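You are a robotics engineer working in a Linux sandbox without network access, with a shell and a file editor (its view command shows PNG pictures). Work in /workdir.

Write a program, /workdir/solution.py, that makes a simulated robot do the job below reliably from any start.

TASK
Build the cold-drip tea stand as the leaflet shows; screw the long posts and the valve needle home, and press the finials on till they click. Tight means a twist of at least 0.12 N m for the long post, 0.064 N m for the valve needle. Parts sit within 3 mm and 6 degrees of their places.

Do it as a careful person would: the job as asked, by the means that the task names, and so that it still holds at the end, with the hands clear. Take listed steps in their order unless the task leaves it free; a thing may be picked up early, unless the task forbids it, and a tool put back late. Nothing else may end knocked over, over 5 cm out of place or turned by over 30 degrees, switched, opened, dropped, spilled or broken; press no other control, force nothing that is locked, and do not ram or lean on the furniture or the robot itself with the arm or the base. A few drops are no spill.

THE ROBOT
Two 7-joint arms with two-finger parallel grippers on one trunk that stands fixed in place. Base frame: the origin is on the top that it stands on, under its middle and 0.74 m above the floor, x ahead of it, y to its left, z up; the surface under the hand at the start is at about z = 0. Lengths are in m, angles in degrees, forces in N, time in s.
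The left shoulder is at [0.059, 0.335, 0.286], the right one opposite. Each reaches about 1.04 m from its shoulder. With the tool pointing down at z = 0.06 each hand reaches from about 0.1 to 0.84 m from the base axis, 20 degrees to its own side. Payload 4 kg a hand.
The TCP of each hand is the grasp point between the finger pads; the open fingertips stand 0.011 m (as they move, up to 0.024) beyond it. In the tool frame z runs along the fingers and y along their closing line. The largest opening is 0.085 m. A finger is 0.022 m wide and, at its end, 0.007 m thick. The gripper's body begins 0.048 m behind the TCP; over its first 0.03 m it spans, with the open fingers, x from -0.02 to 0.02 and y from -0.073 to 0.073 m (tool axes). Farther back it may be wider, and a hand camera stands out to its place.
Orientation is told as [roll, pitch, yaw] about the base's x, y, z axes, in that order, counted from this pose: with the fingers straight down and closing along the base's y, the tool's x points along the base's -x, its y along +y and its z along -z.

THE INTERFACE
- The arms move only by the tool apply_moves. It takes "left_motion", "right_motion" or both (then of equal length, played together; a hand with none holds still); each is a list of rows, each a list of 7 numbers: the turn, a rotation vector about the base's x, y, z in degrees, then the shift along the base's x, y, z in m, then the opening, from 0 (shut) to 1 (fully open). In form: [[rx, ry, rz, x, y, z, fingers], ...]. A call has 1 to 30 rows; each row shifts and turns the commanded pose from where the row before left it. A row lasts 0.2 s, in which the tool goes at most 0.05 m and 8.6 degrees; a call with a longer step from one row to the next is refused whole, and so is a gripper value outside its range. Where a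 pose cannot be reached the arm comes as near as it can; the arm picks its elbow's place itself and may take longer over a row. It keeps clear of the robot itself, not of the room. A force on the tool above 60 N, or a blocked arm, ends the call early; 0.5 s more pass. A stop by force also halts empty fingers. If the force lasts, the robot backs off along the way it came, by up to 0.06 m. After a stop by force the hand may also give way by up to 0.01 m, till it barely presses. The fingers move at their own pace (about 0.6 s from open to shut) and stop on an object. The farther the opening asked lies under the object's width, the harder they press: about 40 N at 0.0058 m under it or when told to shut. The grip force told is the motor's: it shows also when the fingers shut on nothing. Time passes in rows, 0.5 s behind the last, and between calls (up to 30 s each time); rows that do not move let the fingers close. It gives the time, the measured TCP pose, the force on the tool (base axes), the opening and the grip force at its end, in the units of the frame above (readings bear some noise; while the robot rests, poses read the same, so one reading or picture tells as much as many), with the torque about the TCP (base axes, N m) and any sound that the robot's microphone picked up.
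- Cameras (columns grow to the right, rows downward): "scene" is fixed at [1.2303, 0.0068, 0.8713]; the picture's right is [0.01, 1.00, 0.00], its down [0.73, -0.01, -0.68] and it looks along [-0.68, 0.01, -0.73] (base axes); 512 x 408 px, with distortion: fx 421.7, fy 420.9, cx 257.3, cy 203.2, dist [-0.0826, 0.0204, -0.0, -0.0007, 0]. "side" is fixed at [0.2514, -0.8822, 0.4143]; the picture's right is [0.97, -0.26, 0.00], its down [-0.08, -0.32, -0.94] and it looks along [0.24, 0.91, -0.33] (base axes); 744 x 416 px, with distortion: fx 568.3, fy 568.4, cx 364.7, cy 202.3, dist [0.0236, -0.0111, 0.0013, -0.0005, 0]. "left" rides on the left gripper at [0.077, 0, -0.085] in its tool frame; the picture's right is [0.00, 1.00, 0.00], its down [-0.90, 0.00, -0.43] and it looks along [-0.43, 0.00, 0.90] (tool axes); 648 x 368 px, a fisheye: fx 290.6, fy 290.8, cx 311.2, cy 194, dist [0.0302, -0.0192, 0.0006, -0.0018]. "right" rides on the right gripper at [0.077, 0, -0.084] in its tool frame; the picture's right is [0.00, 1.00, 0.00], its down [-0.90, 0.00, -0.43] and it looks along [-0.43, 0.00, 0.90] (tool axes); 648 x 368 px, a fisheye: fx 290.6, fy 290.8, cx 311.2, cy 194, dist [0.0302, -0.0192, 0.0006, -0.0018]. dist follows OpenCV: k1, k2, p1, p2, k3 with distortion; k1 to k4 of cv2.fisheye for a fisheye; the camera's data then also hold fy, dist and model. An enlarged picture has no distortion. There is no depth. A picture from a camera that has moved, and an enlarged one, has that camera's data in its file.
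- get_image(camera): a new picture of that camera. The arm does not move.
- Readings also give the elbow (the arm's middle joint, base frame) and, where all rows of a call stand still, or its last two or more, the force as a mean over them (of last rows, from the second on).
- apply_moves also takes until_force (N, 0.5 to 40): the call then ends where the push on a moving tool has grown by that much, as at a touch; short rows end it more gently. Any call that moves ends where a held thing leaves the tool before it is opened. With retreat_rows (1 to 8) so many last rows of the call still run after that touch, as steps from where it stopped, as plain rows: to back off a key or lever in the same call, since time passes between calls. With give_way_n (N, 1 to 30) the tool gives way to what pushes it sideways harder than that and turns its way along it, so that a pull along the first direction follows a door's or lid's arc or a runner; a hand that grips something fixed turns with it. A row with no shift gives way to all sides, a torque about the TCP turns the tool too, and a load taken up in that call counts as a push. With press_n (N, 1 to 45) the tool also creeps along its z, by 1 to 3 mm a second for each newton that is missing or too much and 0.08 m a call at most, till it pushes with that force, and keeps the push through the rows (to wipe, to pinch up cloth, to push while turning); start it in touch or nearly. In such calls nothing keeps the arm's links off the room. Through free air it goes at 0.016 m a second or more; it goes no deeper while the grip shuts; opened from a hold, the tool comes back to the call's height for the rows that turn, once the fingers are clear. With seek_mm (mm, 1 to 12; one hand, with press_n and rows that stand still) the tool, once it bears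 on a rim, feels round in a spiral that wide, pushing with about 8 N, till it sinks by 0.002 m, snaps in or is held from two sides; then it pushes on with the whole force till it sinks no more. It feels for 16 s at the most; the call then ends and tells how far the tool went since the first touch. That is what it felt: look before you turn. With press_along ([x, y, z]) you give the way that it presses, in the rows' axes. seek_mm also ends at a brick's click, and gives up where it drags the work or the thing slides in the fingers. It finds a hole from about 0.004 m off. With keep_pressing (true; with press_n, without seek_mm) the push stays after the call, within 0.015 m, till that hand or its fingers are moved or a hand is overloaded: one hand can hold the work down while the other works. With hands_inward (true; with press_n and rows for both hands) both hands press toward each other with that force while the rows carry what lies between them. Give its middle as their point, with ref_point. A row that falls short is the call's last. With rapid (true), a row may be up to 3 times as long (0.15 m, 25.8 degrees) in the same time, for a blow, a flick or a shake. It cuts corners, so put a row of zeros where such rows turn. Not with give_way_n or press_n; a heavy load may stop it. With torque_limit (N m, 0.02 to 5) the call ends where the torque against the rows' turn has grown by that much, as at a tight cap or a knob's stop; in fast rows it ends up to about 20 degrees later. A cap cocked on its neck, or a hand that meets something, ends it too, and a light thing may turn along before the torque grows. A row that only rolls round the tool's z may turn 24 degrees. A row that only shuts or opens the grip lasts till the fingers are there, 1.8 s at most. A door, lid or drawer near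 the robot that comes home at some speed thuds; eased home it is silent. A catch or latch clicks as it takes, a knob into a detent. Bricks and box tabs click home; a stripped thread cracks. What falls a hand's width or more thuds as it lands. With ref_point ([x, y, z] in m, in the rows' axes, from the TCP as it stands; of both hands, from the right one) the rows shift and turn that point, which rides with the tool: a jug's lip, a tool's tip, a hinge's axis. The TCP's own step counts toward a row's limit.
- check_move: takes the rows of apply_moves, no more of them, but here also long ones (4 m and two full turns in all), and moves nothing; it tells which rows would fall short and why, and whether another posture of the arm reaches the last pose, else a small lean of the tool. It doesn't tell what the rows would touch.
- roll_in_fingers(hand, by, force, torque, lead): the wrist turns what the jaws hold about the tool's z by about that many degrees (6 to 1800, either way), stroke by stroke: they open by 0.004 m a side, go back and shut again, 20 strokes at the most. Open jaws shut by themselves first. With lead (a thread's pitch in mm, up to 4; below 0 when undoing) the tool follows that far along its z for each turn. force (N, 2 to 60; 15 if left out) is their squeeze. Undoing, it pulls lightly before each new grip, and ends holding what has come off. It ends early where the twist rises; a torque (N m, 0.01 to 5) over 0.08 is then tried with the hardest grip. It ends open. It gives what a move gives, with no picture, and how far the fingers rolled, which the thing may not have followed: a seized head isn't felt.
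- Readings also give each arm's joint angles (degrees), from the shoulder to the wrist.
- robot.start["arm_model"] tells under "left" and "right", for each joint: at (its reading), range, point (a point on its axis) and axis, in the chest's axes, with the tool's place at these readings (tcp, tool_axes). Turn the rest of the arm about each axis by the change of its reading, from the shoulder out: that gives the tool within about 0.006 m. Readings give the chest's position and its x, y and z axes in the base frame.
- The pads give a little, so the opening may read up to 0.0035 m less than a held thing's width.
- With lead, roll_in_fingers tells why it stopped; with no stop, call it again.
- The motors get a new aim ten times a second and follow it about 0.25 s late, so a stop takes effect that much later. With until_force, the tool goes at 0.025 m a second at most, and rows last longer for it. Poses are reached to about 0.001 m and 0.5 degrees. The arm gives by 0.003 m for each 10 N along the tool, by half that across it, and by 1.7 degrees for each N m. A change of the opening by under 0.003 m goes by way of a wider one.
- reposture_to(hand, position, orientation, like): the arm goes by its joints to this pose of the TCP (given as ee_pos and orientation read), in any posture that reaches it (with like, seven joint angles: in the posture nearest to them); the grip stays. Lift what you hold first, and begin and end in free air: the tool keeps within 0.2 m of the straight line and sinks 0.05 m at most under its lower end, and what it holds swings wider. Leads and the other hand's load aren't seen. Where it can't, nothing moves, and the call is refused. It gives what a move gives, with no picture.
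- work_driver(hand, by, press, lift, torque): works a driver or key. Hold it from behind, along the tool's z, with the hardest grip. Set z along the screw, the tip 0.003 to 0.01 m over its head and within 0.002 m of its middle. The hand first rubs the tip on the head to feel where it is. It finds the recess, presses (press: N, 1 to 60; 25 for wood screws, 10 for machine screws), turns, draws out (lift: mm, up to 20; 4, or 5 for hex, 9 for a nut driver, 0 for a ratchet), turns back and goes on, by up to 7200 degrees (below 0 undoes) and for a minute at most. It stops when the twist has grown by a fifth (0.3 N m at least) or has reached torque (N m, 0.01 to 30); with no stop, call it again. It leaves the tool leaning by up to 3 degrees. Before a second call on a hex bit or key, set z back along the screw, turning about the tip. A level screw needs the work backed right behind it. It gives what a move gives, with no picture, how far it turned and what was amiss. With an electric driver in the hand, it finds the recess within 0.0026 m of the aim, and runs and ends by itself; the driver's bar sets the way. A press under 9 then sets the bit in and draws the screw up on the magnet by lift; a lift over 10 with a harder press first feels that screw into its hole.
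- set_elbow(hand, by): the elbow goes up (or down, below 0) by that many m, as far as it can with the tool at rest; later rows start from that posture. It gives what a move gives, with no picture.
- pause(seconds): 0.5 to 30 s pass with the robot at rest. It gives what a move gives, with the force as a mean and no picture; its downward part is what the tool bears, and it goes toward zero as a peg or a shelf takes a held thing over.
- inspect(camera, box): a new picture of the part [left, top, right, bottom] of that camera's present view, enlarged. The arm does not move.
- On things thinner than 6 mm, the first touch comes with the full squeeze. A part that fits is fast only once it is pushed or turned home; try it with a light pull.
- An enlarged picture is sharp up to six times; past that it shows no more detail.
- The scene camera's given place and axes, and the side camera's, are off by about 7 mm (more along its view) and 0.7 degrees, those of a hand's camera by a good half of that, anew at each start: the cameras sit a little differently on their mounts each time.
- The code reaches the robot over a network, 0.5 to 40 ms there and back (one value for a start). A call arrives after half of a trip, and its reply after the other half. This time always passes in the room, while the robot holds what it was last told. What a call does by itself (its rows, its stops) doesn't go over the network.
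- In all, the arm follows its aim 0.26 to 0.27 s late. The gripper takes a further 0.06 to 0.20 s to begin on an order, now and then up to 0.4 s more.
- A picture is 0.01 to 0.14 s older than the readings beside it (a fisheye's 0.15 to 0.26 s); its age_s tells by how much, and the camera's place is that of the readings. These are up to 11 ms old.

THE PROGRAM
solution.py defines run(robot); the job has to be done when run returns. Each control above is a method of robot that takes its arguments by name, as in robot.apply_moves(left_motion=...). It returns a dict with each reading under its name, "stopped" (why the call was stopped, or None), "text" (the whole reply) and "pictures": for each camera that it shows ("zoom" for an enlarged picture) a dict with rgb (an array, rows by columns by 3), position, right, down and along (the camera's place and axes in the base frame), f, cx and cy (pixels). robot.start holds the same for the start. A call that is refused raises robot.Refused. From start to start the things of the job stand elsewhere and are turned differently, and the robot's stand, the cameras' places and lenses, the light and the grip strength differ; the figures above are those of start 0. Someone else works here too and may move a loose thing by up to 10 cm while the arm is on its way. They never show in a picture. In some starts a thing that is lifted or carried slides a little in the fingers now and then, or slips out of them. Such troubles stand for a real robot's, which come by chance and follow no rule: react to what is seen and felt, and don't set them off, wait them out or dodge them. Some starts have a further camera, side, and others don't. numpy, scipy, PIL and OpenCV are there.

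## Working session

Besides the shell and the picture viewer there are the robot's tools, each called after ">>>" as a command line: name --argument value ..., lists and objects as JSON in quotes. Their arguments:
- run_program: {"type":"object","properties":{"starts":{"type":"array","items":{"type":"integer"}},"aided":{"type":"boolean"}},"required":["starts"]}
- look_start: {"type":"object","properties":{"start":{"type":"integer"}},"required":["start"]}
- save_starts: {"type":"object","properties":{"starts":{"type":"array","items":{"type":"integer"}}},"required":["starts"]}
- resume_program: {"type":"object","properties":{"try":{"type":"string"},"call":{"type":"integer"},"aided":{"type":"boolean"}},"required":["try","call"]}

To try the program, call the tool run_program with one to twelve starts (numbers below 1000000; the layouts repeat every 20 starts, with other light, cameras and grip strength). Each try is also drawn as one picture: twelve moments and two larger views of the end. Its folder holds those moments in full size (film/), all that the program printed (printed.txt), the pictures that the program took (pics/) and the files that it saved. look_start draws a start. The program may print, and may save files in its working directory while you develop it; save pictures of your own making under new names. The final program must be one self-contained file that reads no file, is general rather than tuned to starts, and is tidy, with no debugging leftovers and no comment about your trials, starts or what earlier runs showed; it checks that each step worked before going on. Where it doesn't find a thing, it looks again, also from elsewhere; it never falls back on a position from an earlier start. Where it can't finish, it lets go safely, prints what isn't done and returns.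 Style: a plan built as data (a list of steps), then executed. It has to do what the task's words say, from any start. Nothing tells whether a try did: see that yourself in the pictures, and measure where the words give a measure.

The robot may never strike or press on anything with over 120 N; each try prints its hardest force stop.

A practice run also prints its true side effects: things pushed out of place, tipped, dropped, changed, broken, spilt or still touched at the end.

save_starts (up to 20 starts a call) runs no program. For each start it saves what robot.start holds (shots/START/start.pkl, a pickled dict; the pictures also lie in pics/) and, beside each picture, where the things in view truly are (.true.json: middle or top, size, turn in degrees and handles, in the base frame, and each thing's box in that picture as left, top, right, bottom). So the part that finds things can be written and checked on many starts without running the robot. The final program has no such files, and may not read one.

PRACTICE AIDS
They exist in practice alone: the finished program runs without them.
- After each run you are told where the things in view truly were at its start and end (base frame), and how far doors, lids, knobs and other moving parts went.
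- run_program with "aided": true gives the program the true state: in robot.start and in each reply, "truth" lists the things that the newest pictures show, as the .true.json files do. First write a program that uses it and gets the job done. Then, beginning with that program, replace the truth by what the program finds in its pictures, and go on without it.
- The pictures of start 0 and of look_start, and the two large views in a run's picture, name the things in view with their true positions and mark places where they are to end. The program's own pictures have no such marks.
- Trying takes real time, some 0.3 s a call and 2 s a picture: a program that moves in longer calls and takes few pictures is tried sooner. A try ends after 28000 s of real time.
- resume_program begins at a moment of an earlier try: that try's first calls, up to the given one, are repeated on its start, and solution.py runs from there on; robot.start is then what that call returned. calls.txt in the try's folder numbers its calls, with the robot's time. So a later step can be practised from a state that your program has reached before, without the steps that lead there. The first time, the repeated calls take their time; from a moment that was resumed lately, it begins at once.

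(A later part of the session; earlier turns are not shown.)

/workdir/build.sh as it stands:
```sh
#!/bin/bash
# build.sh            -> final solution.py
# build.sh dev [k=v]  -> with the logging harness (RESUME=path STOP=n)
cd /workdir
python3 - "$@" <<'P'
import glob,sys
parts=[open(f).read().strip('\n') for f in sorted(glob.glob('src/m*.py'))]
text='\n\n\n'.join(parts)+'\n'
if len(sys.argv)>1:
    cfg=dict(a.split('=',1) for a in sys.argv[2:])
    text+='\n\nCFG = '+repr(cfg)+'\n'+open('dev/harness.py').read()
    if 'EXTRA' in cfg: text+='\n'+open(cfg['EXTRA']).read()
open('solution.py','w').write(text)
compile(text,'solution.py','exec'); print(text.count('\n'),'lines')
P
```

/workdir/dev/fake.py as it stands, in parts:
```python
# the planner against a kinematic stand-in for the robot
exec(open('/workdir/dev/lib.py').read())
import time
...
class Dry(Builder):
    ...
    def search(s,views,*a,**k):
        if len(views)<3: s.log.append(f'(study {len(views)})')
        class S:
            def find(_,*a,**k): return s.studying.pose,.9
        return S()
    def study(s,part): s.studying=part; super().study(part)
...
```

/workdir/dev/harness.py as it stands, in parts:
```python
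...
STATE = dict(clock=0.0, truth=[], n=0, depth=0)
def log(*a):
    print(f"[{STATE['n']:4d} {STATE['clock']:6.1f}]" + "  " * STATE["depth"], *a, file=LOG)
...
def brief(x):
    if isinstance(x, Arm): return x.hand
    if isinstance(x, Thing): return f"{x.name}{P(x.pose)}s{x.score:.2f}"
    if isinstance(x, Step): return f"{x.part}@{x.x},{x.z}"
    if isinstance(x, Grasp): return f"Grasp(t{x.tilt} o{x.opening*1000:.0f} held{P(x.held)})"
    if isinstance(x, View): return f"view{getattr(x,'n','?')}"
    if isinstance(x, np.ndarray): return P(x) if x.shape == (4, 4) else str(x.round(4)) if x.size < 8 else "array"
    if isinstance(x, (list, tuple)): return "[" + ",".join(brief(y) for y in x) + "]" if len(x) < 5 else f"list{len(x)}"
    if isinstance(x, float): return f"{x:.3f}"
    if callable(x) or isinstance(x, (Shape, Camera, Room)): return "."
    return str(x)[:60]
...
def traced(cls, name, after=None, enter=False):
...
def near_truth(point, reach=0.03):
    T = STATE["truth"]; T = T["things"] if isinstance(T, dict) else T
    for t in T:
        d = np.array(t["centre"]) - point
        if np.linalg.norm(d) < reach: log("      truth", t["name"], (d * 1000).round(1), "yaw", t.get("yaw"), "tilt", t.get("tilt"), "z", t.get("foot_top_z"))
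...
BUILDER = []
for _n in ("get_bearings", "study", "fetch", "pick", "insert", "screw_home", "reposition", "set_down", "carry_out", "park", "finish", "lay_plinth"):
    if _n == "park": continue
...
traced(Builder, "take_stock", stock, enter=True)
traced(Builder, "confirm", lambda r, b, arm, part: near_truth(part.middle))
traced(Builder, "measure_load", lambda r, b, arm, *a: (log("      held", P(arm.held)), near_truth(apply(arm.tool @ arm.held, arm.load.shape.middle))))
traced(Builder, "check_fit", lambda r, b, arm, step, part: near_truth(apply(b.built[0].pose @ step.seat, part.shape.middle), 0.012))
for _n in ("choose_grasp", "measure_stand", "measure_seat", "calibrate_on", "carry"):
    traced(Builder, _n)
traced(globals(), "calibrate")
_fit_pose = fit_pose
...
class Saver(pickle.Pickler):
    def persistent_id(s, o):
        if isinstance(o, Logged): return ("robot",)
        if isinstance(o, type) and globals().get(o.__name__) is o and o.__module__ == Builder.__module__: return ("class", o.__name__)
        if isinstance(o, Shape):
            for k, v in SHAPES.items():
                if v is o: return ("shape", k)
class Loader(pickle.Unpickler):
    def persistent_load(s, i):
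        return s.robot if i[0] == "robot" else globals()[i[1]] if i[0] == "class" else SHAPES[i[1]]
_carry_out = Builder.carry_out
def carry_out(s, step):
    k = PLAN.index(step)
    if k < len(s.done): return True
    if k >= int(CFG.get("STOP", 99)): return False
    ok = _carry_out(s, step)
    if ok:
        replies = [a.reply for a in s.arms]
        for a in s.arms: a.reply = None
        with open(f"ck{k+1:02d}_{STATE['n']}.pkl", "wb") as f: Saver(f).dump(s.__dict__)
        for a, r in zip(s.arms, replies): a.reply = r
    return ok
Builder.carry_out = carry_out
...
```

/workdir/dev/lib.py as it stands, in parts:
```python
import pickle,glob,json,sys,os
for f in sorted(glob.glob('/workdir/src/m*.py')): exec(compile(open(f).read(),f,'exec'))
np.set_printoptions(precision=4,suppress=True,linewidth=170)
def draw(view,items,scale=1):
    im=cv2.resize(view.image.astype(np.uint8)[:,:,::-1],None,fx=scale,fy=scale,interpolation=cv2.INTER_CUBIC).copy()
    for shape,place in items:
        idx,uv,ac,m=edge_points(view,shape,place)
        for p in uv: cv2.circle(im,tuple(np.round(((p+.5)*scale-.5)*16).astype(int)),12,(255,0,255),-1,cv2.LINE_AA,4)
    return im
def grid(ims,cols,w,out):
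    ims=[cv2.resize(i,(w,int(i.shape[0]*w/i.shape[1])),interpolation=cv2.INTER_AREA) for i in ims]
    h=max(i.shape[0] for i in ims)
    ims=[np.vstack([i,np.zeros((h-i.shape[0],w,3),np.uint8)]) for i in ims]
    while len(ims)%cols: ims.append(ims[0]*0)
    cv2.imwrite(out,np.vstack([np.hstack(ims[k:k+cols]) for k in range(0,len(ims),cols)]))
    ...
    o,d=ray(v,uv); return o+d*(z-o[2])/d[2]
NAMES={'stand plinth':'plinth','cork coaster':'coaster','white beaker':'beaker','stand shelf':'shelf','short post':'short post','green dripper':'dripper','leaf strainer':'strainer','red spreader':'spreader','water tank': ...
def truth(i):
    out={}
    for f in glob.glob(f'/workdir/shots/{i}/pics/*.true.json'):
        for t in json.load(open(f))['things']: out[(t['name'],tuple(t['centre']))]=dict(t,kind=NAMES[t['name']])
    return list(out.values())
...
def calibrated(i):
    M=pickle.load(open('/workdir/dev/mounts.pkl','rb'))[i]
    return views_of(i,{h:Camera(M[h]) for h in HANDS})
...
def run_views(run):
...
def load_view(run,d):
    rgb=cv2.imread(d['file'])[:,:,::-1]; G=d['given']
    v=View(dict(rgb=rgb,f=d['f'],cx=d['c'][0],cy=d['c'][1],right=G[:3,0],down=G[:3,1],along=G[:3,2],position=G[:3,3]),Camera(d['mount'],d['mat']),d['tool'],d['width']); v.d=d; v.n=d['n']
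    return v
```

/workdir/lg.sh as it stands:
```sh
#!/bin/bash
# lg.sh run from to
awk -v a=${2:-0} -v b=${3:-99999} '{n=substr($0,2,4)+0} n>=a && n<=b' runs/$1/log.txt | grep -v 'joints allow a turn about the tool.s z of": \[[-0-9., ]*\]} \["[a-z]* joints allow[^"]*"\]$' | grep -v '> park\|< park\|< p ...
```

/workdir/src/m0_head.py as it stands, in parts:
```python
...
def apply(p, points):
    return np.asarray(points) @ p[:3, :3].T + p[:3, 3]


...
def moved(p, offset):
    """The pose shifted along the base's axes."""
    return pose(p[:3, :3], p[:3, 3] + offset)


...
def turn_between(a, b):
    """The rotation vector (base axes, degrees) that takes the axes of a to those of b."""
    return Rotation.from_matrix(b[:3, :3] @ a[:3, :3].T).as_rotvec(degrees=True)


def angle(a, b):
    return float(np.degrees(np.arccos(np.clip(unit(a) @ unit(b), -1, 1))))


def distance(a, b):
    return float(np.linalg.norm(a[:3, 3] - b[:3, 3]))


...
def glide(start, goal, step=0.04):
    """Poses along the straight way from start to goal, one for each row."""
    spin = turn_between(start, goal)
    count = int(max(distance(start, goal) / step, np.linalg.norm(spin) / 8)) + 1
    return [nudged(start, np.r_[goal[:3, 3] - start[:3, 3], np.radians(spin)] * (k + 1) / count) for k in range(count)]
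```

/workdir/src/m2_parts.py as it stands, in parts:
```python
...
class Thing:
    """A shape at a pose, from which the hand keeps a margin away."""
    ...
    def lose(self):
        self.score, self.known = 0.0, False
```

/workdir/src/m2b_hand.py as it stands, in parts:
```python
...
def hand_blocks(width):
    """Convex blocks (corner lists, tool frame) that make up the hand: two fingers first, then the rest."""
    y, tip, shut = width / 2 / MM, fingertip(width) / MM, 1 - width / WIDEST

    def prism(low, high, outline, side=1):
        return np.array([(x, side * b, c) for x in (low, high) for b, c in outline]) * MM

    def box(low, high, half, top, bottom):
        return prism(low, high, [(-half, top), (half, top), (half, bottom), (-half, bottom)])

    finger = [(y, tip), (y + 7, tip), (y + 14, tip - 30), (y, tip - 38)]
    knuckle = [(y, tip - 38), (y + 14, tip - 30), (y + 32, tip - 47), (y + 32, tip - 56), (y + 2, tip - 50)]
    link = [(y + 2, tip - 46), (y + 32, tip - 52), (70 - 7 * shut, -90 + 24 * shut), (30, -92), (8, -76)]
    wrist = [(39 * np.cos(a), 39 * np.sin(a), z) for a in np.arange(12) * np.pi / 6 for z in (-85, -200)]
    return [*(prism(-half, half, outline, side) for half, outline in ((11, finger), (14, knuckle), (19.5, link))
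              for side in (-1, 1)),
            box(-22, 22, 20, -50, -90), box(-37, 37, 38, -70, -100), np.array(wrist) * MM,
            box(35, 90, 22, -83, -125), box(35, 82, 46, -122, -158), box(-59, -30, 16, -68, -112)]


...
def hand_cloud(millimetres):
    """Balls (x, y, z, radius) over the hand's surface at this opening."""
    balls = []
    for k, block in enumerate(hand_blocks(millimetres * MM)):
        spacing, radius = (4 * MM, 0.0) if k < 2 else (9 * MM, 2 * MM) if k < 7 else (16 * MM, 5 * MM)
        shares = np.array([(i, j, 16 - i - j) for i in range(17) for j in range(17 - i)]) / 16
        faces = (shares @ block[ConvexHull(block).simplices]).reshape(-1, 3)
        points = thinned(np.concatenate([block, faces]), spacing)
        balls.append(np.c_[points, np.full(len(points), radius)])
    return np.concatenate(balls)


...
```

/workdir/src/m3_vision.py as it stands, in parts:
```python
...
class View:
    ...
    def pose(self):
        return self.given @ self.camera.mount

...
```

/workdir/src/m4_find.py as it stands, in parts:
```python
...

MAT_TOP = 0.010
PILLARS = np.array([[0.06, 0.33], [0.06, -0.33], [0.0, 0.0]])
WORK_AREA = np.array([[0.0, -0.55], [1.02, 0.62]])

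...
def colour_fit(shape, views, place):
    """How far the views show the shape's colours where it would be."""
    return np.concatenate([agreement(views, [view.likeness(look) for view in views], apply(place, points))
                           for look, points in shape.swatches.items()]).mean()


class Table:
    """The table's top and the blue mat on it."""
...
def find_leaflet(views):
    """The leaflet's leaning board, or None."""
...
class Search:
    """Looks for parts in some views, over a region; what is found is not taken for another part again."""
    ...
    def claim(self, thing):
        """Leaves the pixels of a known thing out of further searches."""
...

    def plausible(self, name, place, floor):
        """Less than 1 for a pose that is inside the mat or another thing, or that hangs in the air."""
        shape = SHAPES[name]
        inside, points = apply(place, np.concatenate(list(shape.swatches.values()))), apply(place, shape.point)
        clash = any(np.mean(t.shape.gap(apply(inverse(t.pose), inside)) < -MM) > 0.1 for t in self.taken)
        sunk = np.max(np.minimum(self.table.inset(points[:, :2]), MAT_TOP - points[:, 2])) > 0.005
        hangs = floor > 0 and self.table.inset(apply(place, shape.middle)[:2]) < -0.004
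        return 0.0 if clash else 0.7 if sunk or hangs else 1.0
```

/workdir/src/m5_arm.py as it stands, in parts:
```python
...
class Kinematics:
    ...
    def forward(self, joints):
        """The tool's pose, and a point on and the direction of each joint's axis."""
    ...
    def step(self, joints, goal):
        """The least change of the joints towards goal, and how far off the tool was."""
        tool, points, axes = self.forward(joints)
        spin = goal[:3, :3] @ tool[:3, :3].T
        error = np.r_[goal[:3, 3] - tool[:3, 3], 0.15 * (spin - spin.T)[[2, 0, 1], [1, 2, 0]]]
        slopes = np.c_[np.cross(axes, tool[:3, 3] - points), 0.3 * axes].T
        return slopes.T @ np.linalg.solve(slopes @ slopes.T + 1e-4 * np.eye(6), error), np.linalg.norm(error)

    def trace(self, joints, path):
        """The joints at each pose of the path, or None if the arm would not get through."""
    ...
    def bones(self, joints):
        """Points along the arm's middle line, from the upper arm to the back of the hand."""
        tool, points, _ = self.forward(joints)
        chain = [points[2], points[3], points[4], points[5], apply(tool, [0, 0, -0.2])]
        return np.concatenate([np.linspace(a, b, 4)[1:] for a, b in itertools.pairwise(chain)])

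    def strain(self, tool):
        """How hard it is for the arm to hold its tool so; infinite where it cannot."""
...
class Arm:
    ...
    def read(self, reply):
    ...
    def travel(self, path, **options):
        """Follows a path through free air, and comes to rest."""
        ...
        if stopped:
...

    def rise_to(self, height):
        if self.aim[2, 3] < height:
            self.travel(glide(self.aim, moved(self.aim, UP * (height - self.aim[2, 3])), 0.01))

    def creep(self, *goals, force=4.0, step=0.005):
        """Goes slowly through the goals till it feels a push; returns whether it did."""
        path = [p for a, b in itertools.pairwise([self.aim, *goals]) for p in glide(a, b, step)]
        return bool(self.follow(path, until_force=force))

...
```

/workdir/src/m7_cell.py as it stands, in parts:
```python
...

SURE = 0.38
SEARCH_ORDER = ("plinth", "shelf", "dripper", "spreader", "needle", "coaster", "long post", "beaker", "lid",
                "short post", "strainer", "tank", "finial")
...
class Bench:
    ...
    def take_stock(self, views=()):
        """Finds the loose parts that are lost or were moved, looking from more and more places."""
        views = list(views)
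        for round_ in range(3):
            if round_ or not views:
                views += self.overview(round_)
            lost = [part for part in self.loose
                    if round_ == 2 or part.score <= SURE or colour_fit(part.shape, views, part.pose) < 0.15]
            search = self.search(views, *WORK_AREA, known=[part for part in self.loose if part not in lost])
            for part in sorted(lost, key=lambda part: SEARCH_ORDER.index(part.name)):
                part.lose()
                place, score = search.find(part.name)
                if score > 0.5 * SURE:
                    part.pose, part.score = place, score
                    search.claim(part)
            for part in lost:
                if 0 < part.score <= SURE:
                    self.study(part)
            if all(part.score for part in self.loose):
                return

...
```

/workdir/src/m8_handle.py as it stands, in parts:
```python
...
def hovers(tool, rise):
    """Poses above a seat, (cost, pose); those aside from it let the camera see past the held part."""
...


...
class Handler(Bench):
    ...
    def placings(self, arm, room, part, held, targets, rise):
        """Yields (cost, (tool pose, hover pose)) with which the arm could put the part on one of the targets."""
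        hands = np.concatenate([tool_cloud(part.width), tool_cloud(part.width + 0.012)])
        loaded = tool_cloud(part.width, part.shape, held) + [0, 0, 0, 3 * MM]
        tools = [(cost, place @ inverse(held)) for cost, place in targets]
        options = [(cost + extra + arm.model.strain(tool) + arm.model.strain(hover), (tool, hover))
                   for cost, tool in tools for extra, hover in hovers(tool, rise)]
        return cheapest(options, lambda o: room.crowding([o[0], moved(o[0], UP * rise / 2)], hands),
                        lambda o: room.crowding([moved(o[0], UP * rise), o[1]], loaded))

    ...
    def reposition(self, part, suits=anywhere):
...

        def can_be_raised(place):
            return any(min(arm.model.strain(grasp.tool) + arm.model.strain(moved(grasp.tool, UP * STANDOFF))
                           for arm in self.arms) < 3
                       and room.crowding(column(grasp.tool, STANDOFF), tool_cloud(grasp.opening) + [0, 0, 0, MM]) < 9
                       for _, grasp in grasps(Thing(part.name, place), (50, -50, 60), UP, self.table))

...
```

```bash
cd /workdir && python3 - <<'E'
import re
def sub(f,a,b,n=1):
    s=open(f).read(); assert s.count(a)>=1,(f,a); open(f,'w').write(s.replace(a,b) if n==0 else s.replace(a,b,n))
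sub('src/m2b_hand.py','''    finger = [(y, tip)''','''    def barrel(radius, top, bottom):
        return np.array([(radius * np.cos(a), radius * np.sin(a), z)
                         for a in np.arange(12) * np.pi / 6 for z in (top, bottom)]) * MM

    finger = [(y, tip)''')
sub('src/m2b_hand.py','''    wrist = [(39 * np.cos(a), 39 * np.sin(a), z) for a in np.arange(12) * np.pi / 6 for z in (-85, -200)]
''','')
sub('src/m2b_hand.py','''box(-37, 37, 38, -70, -100), np.array(wrist) * MM,''','''box(-37, 37, 38, -70, -100), barrel(39, -85, -230), barrel(50, -230, -355),''')
sub('src/m2b_hand.py','''(4 * MM, 0.0) if k < 2 else (9 * MM, 2 * MM) if k < 7 else (16 * MM, 5 * MM)''','''np.array((4, 0) if k < 2 else (9, 2) if k < 7 else (30, 8) if k == 9 else (16, 5)) * MM''')
sub('src/m5_arm.py','''        """Points along the arm's middle line, from the upper arm to the back of the hand."""
        tool, points, _ = self.forward(joints)
        chain = [points[2], points[3], points[4], points[5], apply(tool, [0, 0, -0.2])]
''','''        """Points along the arm's middle line, from the upper arm to the wrist."""
        chain = self.forward(joints)[1][2:6]
''')
sub('src/m5_arm.py','''    def rise_to(self, height):
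        if self.aim[2, 3] < height:
            self.travel(glide(self.aim, moved(self.aim, UP * (height - self.aim[2, 3])), 0.01))
''','''    def rise_to(self, height):
        """Goes straight up to that height, or as far as the arm reaches."""
        path = glide(self.aim, moved(self.aim, UP * max(height - self.aim[2, 3], 0)), 0.01)
        while len(path) > 3 and self.model.trace(self.joints, path) is None:
            path.pop()
        if height > self.aim[2, 3]:
            self.travel(path)
''')
sub('src/m8_handle.py','''        options = [(cost + extra + arm.model.strain(tool) + arm.model.strain(hover), (tool, hover))
                   for cost, tool in tools for extra, hover in hovers(tool, rise)]''','''        tools = [(cost + arm.model.strain(tool) + min(arm.model.strain(moved(tool, UP * STANDOFF)), 4) / 2, tool)
                 for cost, tool in tools]
        options = [(cost + extra + arm.model.strain(hover), (tool, hover))
                   for cost, tool in tools if cost < np.inf for extra, hover in hovers(tool, rise)]''')
sub('src/m8_handle.py','''        def can_be_raised(place):
            return any(''','''        def can_be_raised(place):
            if distance(place, part.pose) < 0.04 and angle(place[:3, 2], part.pose[:3, 2]) < 25:
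                return False
            return any(''')
E
grep -n "hand_blocks" src/*.py; cat src/m2b_hand.py | sed -n 18,50p
(OMP_NUM_THREADS=1 timeout 560 python3 dev/fake.py 7 15 14 16 > /tmp/a.txt 2>&1 &  OMP_NUM_THREADS=1 timeout 560 python3 dev/fake.py 11 19 17 18 > /tmp/b.txt 2>&1; wait); cat /tmp/a.txt /tmp/b.txt
```

```text
src/m2b_hand.py:20:def hand_blocks(width):
src/m2b_hand.py:47:    for k, block in enumerate(hand_blocks(millimetres * MM)):
src/m3_vision.py:76:        for block in hand_blocks(self.width)[:7]:


def hand_blocks(width):
    """Convex blocks (corner lists, tool frame) that make up the hand: two fingers first, then the rest."""
    y, tip, shut = width / 2 / MM, fingertip(width) / MM, 1 - width / WIDEST

    def prism(low, high, outline, side=1):
        return np.array([(x, side * b, c) for x in (low, high) for b, c in outline]) * MM

    def box(low, high, half, top, bottom):
        return prism(low, high, [(-half, top), (half, top), (half, bottom), (-half, bottom)])

    def barrel(radius, top, bottom):
        return np.array([(radius * np.cos(a), radius * np.sin(a), z)
                         for a in np.arange(12) * np.pi / 6 for z in (top, bottom)]) * MM

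    finger = [(y, tip), (y + 7, tip), (y + 14, tip - 30), (y, tip - 38)]
    knuckle = [(y, tip - 38), (y + 14, tip - 30), (y + 32, tip - 47), (y + 32, tip - 56), (y + 2, tip - 50)]
    link = [(y + 2, tip - 46), (y + 32, tip - 52), (70 - 7 * shut, -90 + 24 * shut), (30, -92), (8, -76)]
    return [*(prism(-half, half, outline, side) for half, outline in ((11, finger), (14, knuckle), (19.5, link))
              for side in (-1, 1)),
            box(-22, 22, 20, -50, -90), box(-37, 37, 38, -70, -100), barrel(39, -85, -230), barrel(50, -230, -355),
            box(35, 90, 22, -83, -125), box(35, 82, 46, -122, -158), box(-59, -30, 16, -68, -112)]


@cache
def hand_cloud(millimetres):
    """Balls (x, y, z, radius) over the hand's surface at this opening."""
    balls = []
    for k, block in enumerate(hand_blocks(millimetres * MM)):
        spacing, radius = np.array((4, 0) if k < 2 else (9, 2) if k < 7 else (30, 8) if k == 9 else (16, 5)) * MM
        shares = np.array([(i, j, 16 - i - j) for i in range(17) for j in range(17 - i)]) / 16
        faces = (shares @ block[ConvexHull(block).simplices]).reshape(-1, 3)
7 views 6 c3 c3 plint:L10 (down T0) c3 c3 long :R long :R coast:R beake:R shelf:R dripp:L strai:L10 sprea:L short:L short:L10 shelf:L finia:L finia:L10 tank:L needl:L20 needl:R lid:L30 | robot 748s calls 325 pics 82 rep 3 q7 -100..103 cpu 28s
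15 views 6 c3 c3 c3 c3 long :R long :R coast:L30 (down T0) coast:L beake:L shelf:R dripp:L-10 strai:L sprea:L-10 short:R short:L shelf:R finia:R-10 finia:R-135 (down T90) finia:R60 (down T0) finia:R tank:L needl:L lid:L-10 | robot 776s calls 340 pics 84 rep 1 q7 -104..102 cpu 52s
14 views 6 c3 c3 c3 c3 long :R long :L coast:L10 (down T0) coast:L beake:L shelf:L dripp:L strai:L-20 sprea:L short:L short:R shelf:R finia:L finia:L tank:L needl:L-10 needl:L lid:L30 | robot 749s calls 321 pics 76 rep 4 q7 -98..99 cpu 26s
16 views 6 c3 c3 c3 c3 long :L long :L coast:L beake:R shelf:R dripp:L strai:L sprea:L30 short:L short:L shelf:L finia:L finia:L tank:L needl:L-20 needl:L lid:L30 | robot 702s calls 307 pics 74 rep 4 q7 -103..102 cpu 23s
11 views 6 c3 c3 c3 c3 long :L long :L coast:L beake:R-20 shelf:R dripp:L strai:L sprea:L60 (down T0) sprea:L short:L short:L10 shelf:L finia:L-135 (down T90) finia:L50 (down T0) finia:L30 finia:L tank:L needl:L-20 needl:L lid:L30 | robot 840s calls 354 pics 89 rep 4 q7 -109..97 cpu 78s
19 views 6 c3 c3 c3 c3 long :L long :L coast:L30 (down T0) coast:L beake:R shelf:R dripp:L strai:L70 (down T0) strai:R sprea:L short:L short:L-90 (down T90) short:R-60 (down T0) short:R shelf:L finia:L finia:R-110 (down T90) finia:R-50 (down T0) finia:R tank:L needl:L20 needl:L lid:L20 | robot 909s calls 387 pics 98 rep 5 q7 -103..97 cpu 81s
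17 views 6 c3 c3 c3 c3 long :L long :L coast:L beake:L shelf:L dripp:L strai:R sprea:L10 short:L short:L shelf:R finia:L finia:L tank:L needl:L-10 needl:L lid:L20 | robot 700s calls 309 pics 74 rep 3 q7 -103..101 cpu 21s
18 views 6 c3 c3 c3 c3 long :L long :L coast:L20 (down T0) coast:L beake:L shelf:L dripp:L20 strai:L sprea:L short:L short:R70 (down T0) short:L-10 shelf:R finia:L finia:L-10 tank:L needl:L20 needl:L lid:L | robot 769s calls 333 pics 81 rep 4 q7 -96..97 cpu 51s
```

```bash
cd /workdir && cat > dev/t4.py <<'E'
exec(open('/workdir/dev/lib.py').read())
import time,resource
ORDER=['plinth','shelf','shelf','dripper','spreader','needle','coaster','long post','long post','beaker','lid','short post','short post','strainer','tank','finial','finial']
for i in map(int,sys.argv[1:]):
    cams,V=calibrated(i); V=V[:6]; t0=time.time()
    mat=Table(V); L=find_leaflet(V)
    S=Search(V,mat,*WORK_AREA,0.004,[]); S.claim(L); tr=truth(i); line=f'{i}:'; items=[]; sc=[]; cf=[]
    for n in ORDER:
        P,s=S.find(n)
        if P is None: line+=f' [{n} NONE]'; continue
        S.claim(Thing(n,P)); items.append((SHAPES[n],P)); c=apply(P,SHAPES[n].middle); tilt=angle(P[:3,2],UP); sc.append(int(s*100)); cf.append(int(100*colour_fit(SHAPES[n],V,P)))
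        if n=='needle':
            if tilt>6: line+=f' [needle {np.round(c,3)} T{tilt:.0f}]'
            continue
        t=min((t for t in tr if t['kind']==n),key=lambda t:np.linalg.norm(c-t['centre'])); e=np.linalg.norm(c-t['centre'])*1000
        if e>4 or abs(tilt-t['tilt'])>6: line+=f" [{n} e{e:.0f} T{tilt:.0f}/{t['tilt']} s{s:.2f}]"
    print(line,'|',*sc,'| cf',*cf,f'{time.time()-t0:.0f}s {resource.getrusage(0).ru_maxrss//1024}MB',flush=True)
    grid([draw(v,items)[:520] for v in V],3,648,f'pics/det{i}.png')
E
(OMP_NUM_THREADS=1 timeout 560 python3 dev/t4.py 0 1 2 3 4 5 6 7 8 9 > /tmp/a.txt 2>&1 &  OMP_NUM_THREADS=1 timeout 560 python3 dev/t4.py 10 11 12 13 14 15 16 17 18 19 > /tmp/b.txt 2>&1; wait); cat /tmp/a.txt /tmp/b.txt
```

```text
0: | 70 64 57 75 73 51 73 62 60 56 59 54 30 65 64 75 63 | cf 70 82 82 70 87 69 72 67 39 58 46 47 35 52 59 66 60 10s 149MB
1: [finial e4 T0/94 s0.66] | 71 70 73 77 77 44 75 72 71 65 70 69 54 59 59 65 58 | cf 72 84 83 76 86 69 75 68 51 56 64 54 79 46 56 75 65 10s 173MB
2: | 67 75 82 74 76 50 82 79 79 57 68 67 56 60 56 65 59 | cf 68 82 82 72 87 71 76 72 63 48 83 49 37 45 53 59 64 9s 175MB
3: [dripper e13 T180/15 s0.37] | 71 76 78 37 77 53 75 66 68 53 52 69 55 59 47 72 49 | cf 74 82 81 74 87 69 73 71 46 44 50 78 55 59 48 63 53 12s 175MB
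4: [short post e24 T57/90 s0.45] | 63 65 73 65 78 61 85 78 75 61 62 58 45 74 55 68 74 | cf 67 80 81 50 87 71 75 66 56 54 81 57 68 71 54 75 74 8s 175MB
5: | 70 74 80 53 77 48 74 67 55 61 62 61 52 27 52 80 45 | cf 72 84 84 72 86 67 76 72 30 60 69 55 59 44 55 70 57 10s 177MB
6: [long post e168 T29/0 s0.46] [short post e4 T90/90 s0.58] [short post e37 T30/90 s0.31] [tank e15 T91/90 s0.29] | 67 75 71 54 74 60 77 58 46 55 68 58 31 68 29 63 62 | cf 69 80 81 56 89 69 72 68 63 54 83 76 68 62 37 60 58 11s 178MB
7: | 69 80 74 53 75 54 65 68 70 49 40 65 51 56 49 74 54 | cf 74 82 81 61 87 68 81 69 49 52 54 56 51 50 59 70 77 11s 179MB
8: | 72 71 72 84 80 60 76 84 80 64 81 63 68 67 62 83 62 | cf 73 77 72 82 89 70 77 73 73 59 83 60 55 56 61 80 62 8s 179MB
9: [long post e151 T28/0 s0.41] [short post e45 T0/90 s0.31] | 72 72 74 77 74 52 62 80 40 66 66 59 31 63 51 58 55 | cf 71 84 84 77 85 66 76 69 58 66 71 56 60 66 54 69 58 10s 179MB
10: [spreader e7 T0/0 s0.48] | 52 73 77 52 48 64 61 65 71 57 48 75 58 57 52 65 55 | cf 69 81 82 50 80 68 70 65 51 59 50 77 52 66 54 58 61 13s 149MB
11: [finial e3 T0/158 s0.50] | 64 73 71 69 47 58 74 80 68 56 62 55 52 69 46 62 49 | cf 69 84 83 65 71 69 78 69 46 69 75 55 56 61 54 59 74 10s 171MB
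12: | 66 60 46 71 84 62 76 75 74 62 84 57 48 70 49 55 46 | cf 74 74 62 56 86 71 74 74 74 55 83 69 47 67 39 59 45 10s 174MB
13: | 67 60 55 51 68 44 77 73 52 55 71 59 46 62 53 47 44 | cf 72 85 85 54 88 71 80 71 37 49 71 57 58 58 48 67 67 14s 176MB
14: [finial e3 T92/0 s0.50] | 68 61 64 63 77 62 54 64 57 45 72 63 41 49 56 50 49 | cf 70 84 83 72 86 70 73 47 68 50 76 67 62 61 54 57 65 12s 177MB
15: [finial e3 T0/180 s0.68] | 66 52 51 63 78 51 62 72 81 63 86 53 53 60 63 68 45 | cf 74 78 74 52 89 67 78 74 74 62 85 57 76 62 59 66 54 11s 177MB
16: | 63 67 59 60 64 53 80 66 79 46 62 53 44 62 53 50 39 | cf 67 82 82 70 86 66 79 68 63 62 63 36 53 62 57 61 56 13s 178MB
17: | 71 71 66 51 65 59 75 70 57 56 69 57 53 65 49 53 47 | cf 72 83 80 49 83 69 76 67 33 57 56 57 51 69 54 61 47 12s 179MB
18: [finial e9 T27/0 s0.44] | 69 70 58 64 78 51 77 80 70 50 77 55 48 57 62 52 44 | cf 71 83 81 74 85 67 79 69 60 38 76 68 56 42 58 59 57 11s 181MB
19: [finial e4 T0/158 s0.70] | 69 72 77 79 69 57 79 75 74 57 63 46 39 58 57 70 53 | cf 68 78 77 82 82 70 72 70 55 45 49 76 28 48 58 68 57 10s 181MB
```

View /workdir/pics/det6.png

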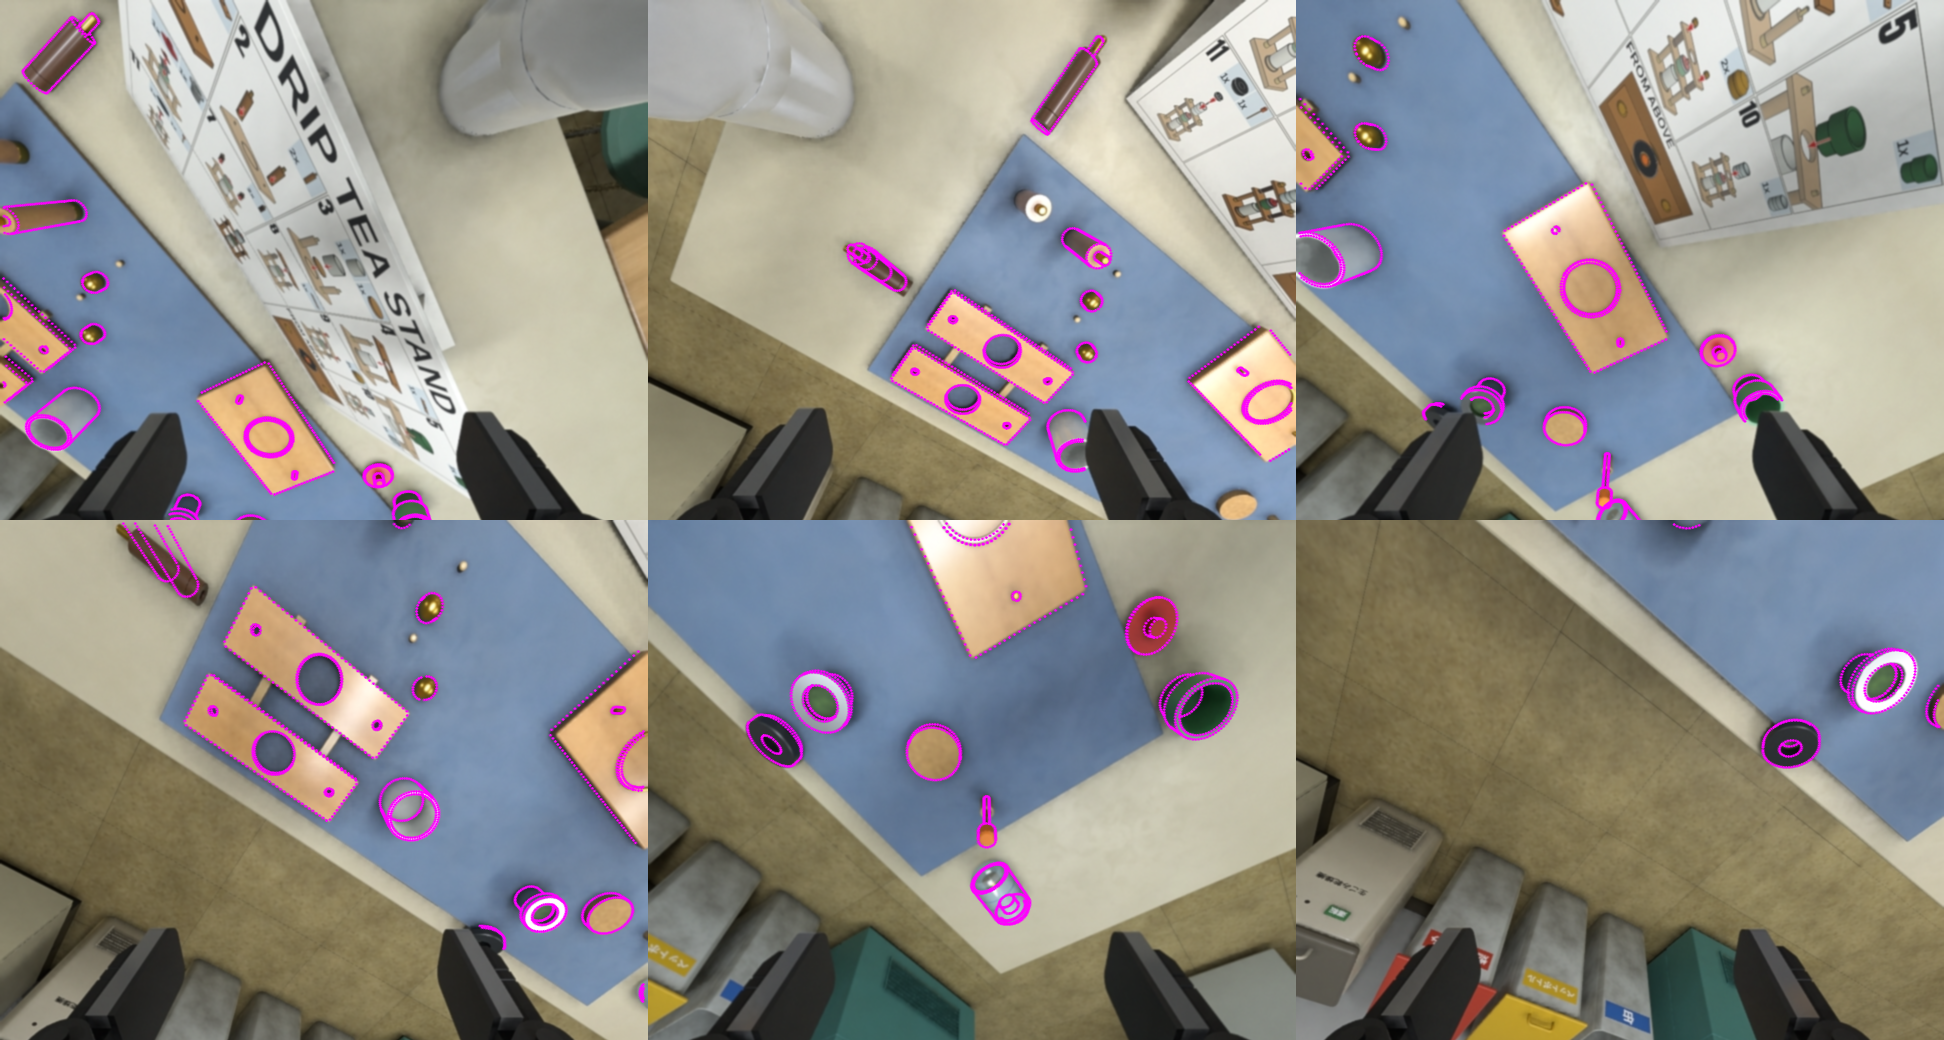

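View /workdir/pics/det9.png

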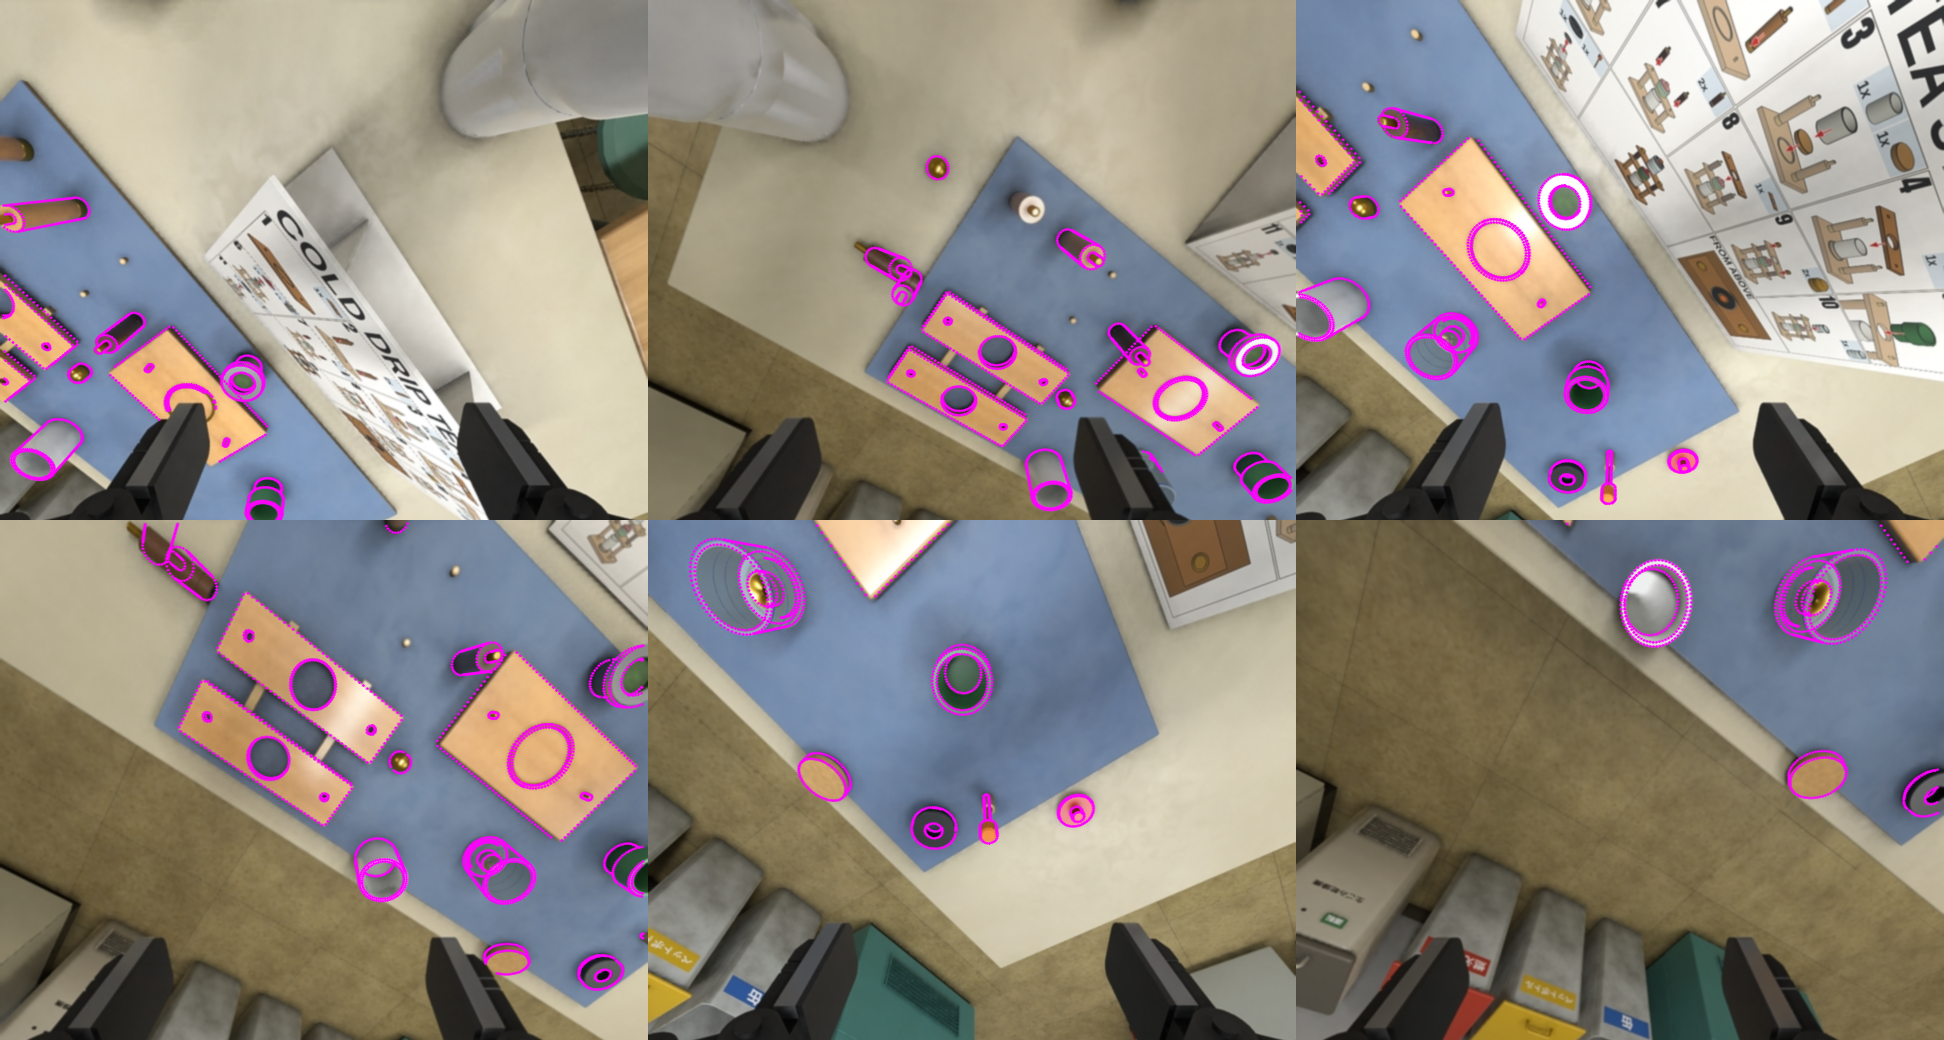

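```bash
cd /workdir && cat > dev/ed.py <<'E'
def sub(f,a,b,n=1):
    f=f if '/' in f else [g for g in __import__('glob').glob('/workdir/src/'+f+'_*.py')][0]
    s=open(f).read(); assert s.count(a)>=1,(f,a); assert n==0 or s.count(a)==1,('twice',f,a); open(f,'w').write(s.replace(a,b))
E
python3 - <<'E'
exec(open('/workdir/dev/ed.py').read())
sub('m4','''    def plausible(self, name''','''    def assign(self, parts, least):
        """Finds the parts, the surest first, so that none is given the place of another."""
        queue = [(-1.0, k, part) for k, part in enumerate(parts)]
        while queue:
            before, k, part = heapq.heappop(queue)
            part.lose()
            place, score = self.find(part.name)
            if score > least and (score > PLAIN or not queue or score >= -queue[0][0]):
                part.pose, part.score = place, score
                self.claim(part)
            elif score > least or before == -1.0:
                heapq.heappush(queue, (-score, k, part))

    def plausible(self, name''')
sub('m4','''MAT_TOP = 0.010
''','''MAT_TOP = 0.010
SURE, PLAIN = 0.38, 0.55  # scores from which a find is believed, and from which it is beyond doubt
''')
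sub('m7','''SURE = 0.38
''','')
sub('m7','''            for part in sorted(lost, key=lambda part: SEARCH_ORDER.index(part.name)):
                part.lose()
                place, score = search.find(part.name)
                if score > 0.5 * SURE:
                    part.pose, part.score = place, score
                    search.claim(part)
            for part in lost:
                if 0 < part.score <= SURE:
                    self.study(part)
''','''            search.assign(sorted(lost, key=lambda part: SEARCH_ORDER.index(part.name)), 0.5 * SURE)
            for part in lost:
                if 0 < part.score <= (SURE if part.tilt < 6 else PLAIN):
                    self.study(part)
''')
E
cat > dev/t4.py <<'E'
exec(open('/workdir/dev/lib.py').read())
import time,resource
ORDER=['plinth','shelf','shelf','dripper','spreader','needle','coaster','long post','long post','beaker','lid','short post','short post','strainer','tank','finial','finial']
def check(i,V,tag=''):
    t0=time.time()
    mat=Table(V); L=find_leaflet(V)
    S=Search(V,mat,*WORK_AREA,0.004,[]); S.claim(L); tr=truth(i); line=f'{i}:'; items=[]; sc=[]
    parts=[Thing(n) for n in ORDER]; S.assign(parts,.19)
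    for p in parts:
        n,P,s=p.name,p.pose,p.score
        if not s: line+=f' [{n} NONE]'; continue
        items.append((SHAPES[n],P)); c=apply(P,SHAPES[n].middle); tilt=angle(P[:3,2],UP); sc.append(int(s*100))
        if n=='needle':
            if tilt>6: line+=f' [needle {np.round(c,3)} T{tilt:.0f}]'
            continue
        t=min((t for t in tr if t['kind']==n),key=lambda t:np.linalg.norm(c-t['centre'])); e=np.linalg.norm(c-t['centre'])*1000
        if e>4 or abs(tilt-t['tilt'])>6: line+=f" [{n} e{e:.0f} T{tilt:.0f}/{t['tilt']} s{s:.2f}]"
    print(line,'|',*sc,f'{time.time()-t0:.0f}s {resource.getrusage(0).ru_maxrss//1024}MB',flush=True)
    grid([draw(v,items)[:520] for v in V],3,648,f'pics/det{i}.png')
for a in sys.argv[1:]:
    if a.isdigit(): check(int(a),calibrated(int(a))[1][:6])
    else:
        D=list(run_views(a).values()); last={d['hand']:d for d in D[:12]+[d for d in D[12:18]]}
        V=[load_view(a,dict(d,mount=last[d['hand']]['mount'],mat=last[d['hand']]['mat'])) for d in D[:6]]
        check(int(a.split('start')[1])%20,V)
E
(OMP_NUM_THREADS=1 timeout 560 python3 dev/t4.py 0 1 3 4 5 6 > /tmp/a.txt 2>&1 &  OMP_NUM_THREADS=1 timeout 560 python3 dev/t4.py 9 10 11 16 18 19 > /tmp/b.txt 2>&1; wait); cat /tmp/a.txt /tmp/b.txt
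```

```text
0: | 70 64 57 75 73 51 73 62 60 56 59 54 30 65 64 75 63 13s 150MB
1: [finial e4 T0/94 s0.66] | 71 70 73 77 77 44 75 72 71 65 70 69 54 59 59 65 58 12s 157MB
3: [dripper e13 T180/15 s0.37] | 71 76 78 37 77 53 75 66 68 53 52 69 55 59 47 72 49 17s 157MB
4: [short post e24 T57/90 s0.45] | 63 65 73 65 78 61 85 78 75 61 62 58 45 74 55 68 74 9s 158MB
5: | 70 74 80 51 77 48 74 67 55 61 62 61 52 27 53 80 45 15s 158MB
6: [short post e4 T90/90 s0.58] [tank e15 T91/90 s0.29] | 67 75 71 54 74 60 77 58 59 55 68 71 58 68 29 63 62 12s 158MB
9: | 72 72 74 77 74 52 62 80 63 66 66 65 59 63 51 58 55 12s 150MB
10: [spreader e7 T0/0 s0.48] | 52 73 77 52 48 64 61 65 71 57 46 75 58 57 52 65 55 20s 157MB
11: [finial e3 T0/158 s0.50] | 64 73 71 69 47 58 74 80 68 56 62 55 52 69 46 62 49 13s 157MB
16: | 63 67 59 60 64 53 80 66 79 46 62 53 44 62 53 50 39 19s 157MB
18: [finial e9 T27/0 s0.44] | 69 70 58 64 78 51 77 80 70 50 77 55 48 57 62 44 52 14s 159MB
19: [finial e4 T0/158 s0.70] | 69 72 77 79 69 57 79 75 74 57 63 46 39 58 57 70 53 11s 159MB
```

```bash
cd /workdir && python3 - <<'E'
exec(open('/workdir/dev/ed.py').read())
H='/workdir/dev/harness.py'
sub(H,'''    if isinstance(x, Grasp):''','''    if isinstance(x, Job): return f"job(st{x.stage} m{x.misses} t{x.turned:.0f})"
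    if isinstance(x, Grasp):''')
sub(H,'''"set_down", "carry_out", "park", "finish", "lay_plinth"):''','''"set_down", "carry_out", "park", "finish", "lay_plinth", "put_back", "grip_from_above", "click_home"):''')
sub(H,'''traced(Builder, "check_fit", lambda r, b, arm, step, part: near_truth(apply(b.built[0].pose @ step.seat, part.shape.middle), 0.012))
for _n in ("choose_grasp", "measure_stand", "measure_seat", "calibrate_on", "carry"):''','''traced(Builder, "check_fit", lambda r, b, job: near_truth(job.part.middle, 0.012), enter=True)
for _n in ("choose_grasp", "measure_stand", "measure_seat", "calibrate_on", "hover", "room_to_turn"):''')
sub(H,'''traced(globals(), "calibrate")''','''traced(globals(), "calibrate", lambda r, cam, *a: (log("      mount", (cam.mount[:3, 3] * 1000).round(2), turn_between(np.eye(4), cam.mount).round(2)), r is not None and near_truth(apply(r, SHAPES["plinth"].middle))))
traced(Arm, "twist")''')
sub(H,'''        replies = [a.reply for a in s.arms]
        for a in s.arms: a.reply = None
        with open(f"ck{k+1:02d}_{STATE['n']}.pkl", "wb") as f: Saver(f).dump(s.__dict__)
        for a, r in zip(s.arms, replies): a.reply = r
''','''        with open(f"ck{k+1:02d}_{STATE['n']}.pkl", "wb") as f: Saver(f).dump(s.__dict__)
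''')
sub(H,'''        if isinstance(o, Logged): return ("robot",)''','''        if isinstance(o, Logged): return ("robot",)
        if isinstance(o, View): return ("view",)''')
sub(H,'''        return s.robot if i[0] == "robot" else''','''        return None if i[0] == "view" else s.robot if i[0] == "robot" else''')
sub(H,'''"study", "fetch"''','''"fetch"''')
sub(H,'''traced(Builder, "confirm",''','''traced(Builder, "study", lambda r, b, part: (log("      found", brief(part), f"tilt{part.tilt:.0f}"), near_truth(part.middle)), enter=True)
traced(Builder, "confirm",''')
E
grep -n "joints allow" lg.sh dev/harness.py | cut -c1-200; free -m; df -h /workdir | tail -1; ./build.sh dev TROUBLES=8 CLOCK=1400
```

```text
lg.sh:3:awk -v a=${2:-0} -v b=${3:-99999} '{n=substr($0,2,4)+0} n>=a && n<=b' runs/$1/log.txt | grep -v 'joints allow a turn about the tool.s z of": \[[-0-9., ]*\]} \["[a-z]* joints allow[^"]*"\]$' | 
dev/harness.py:50:            known = ("left joints allow", "right joints allow", "clock", "left_", "right_", "chest", "stopped", "pictures", "truth", "text")
               total        used        free      shared  buff/cache   available
Mem:            3984         348        3191          13         666        3636
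Swap:              0           0           0
/dev/vda        252G  2.7G   79G   4% /
2281 lines
```

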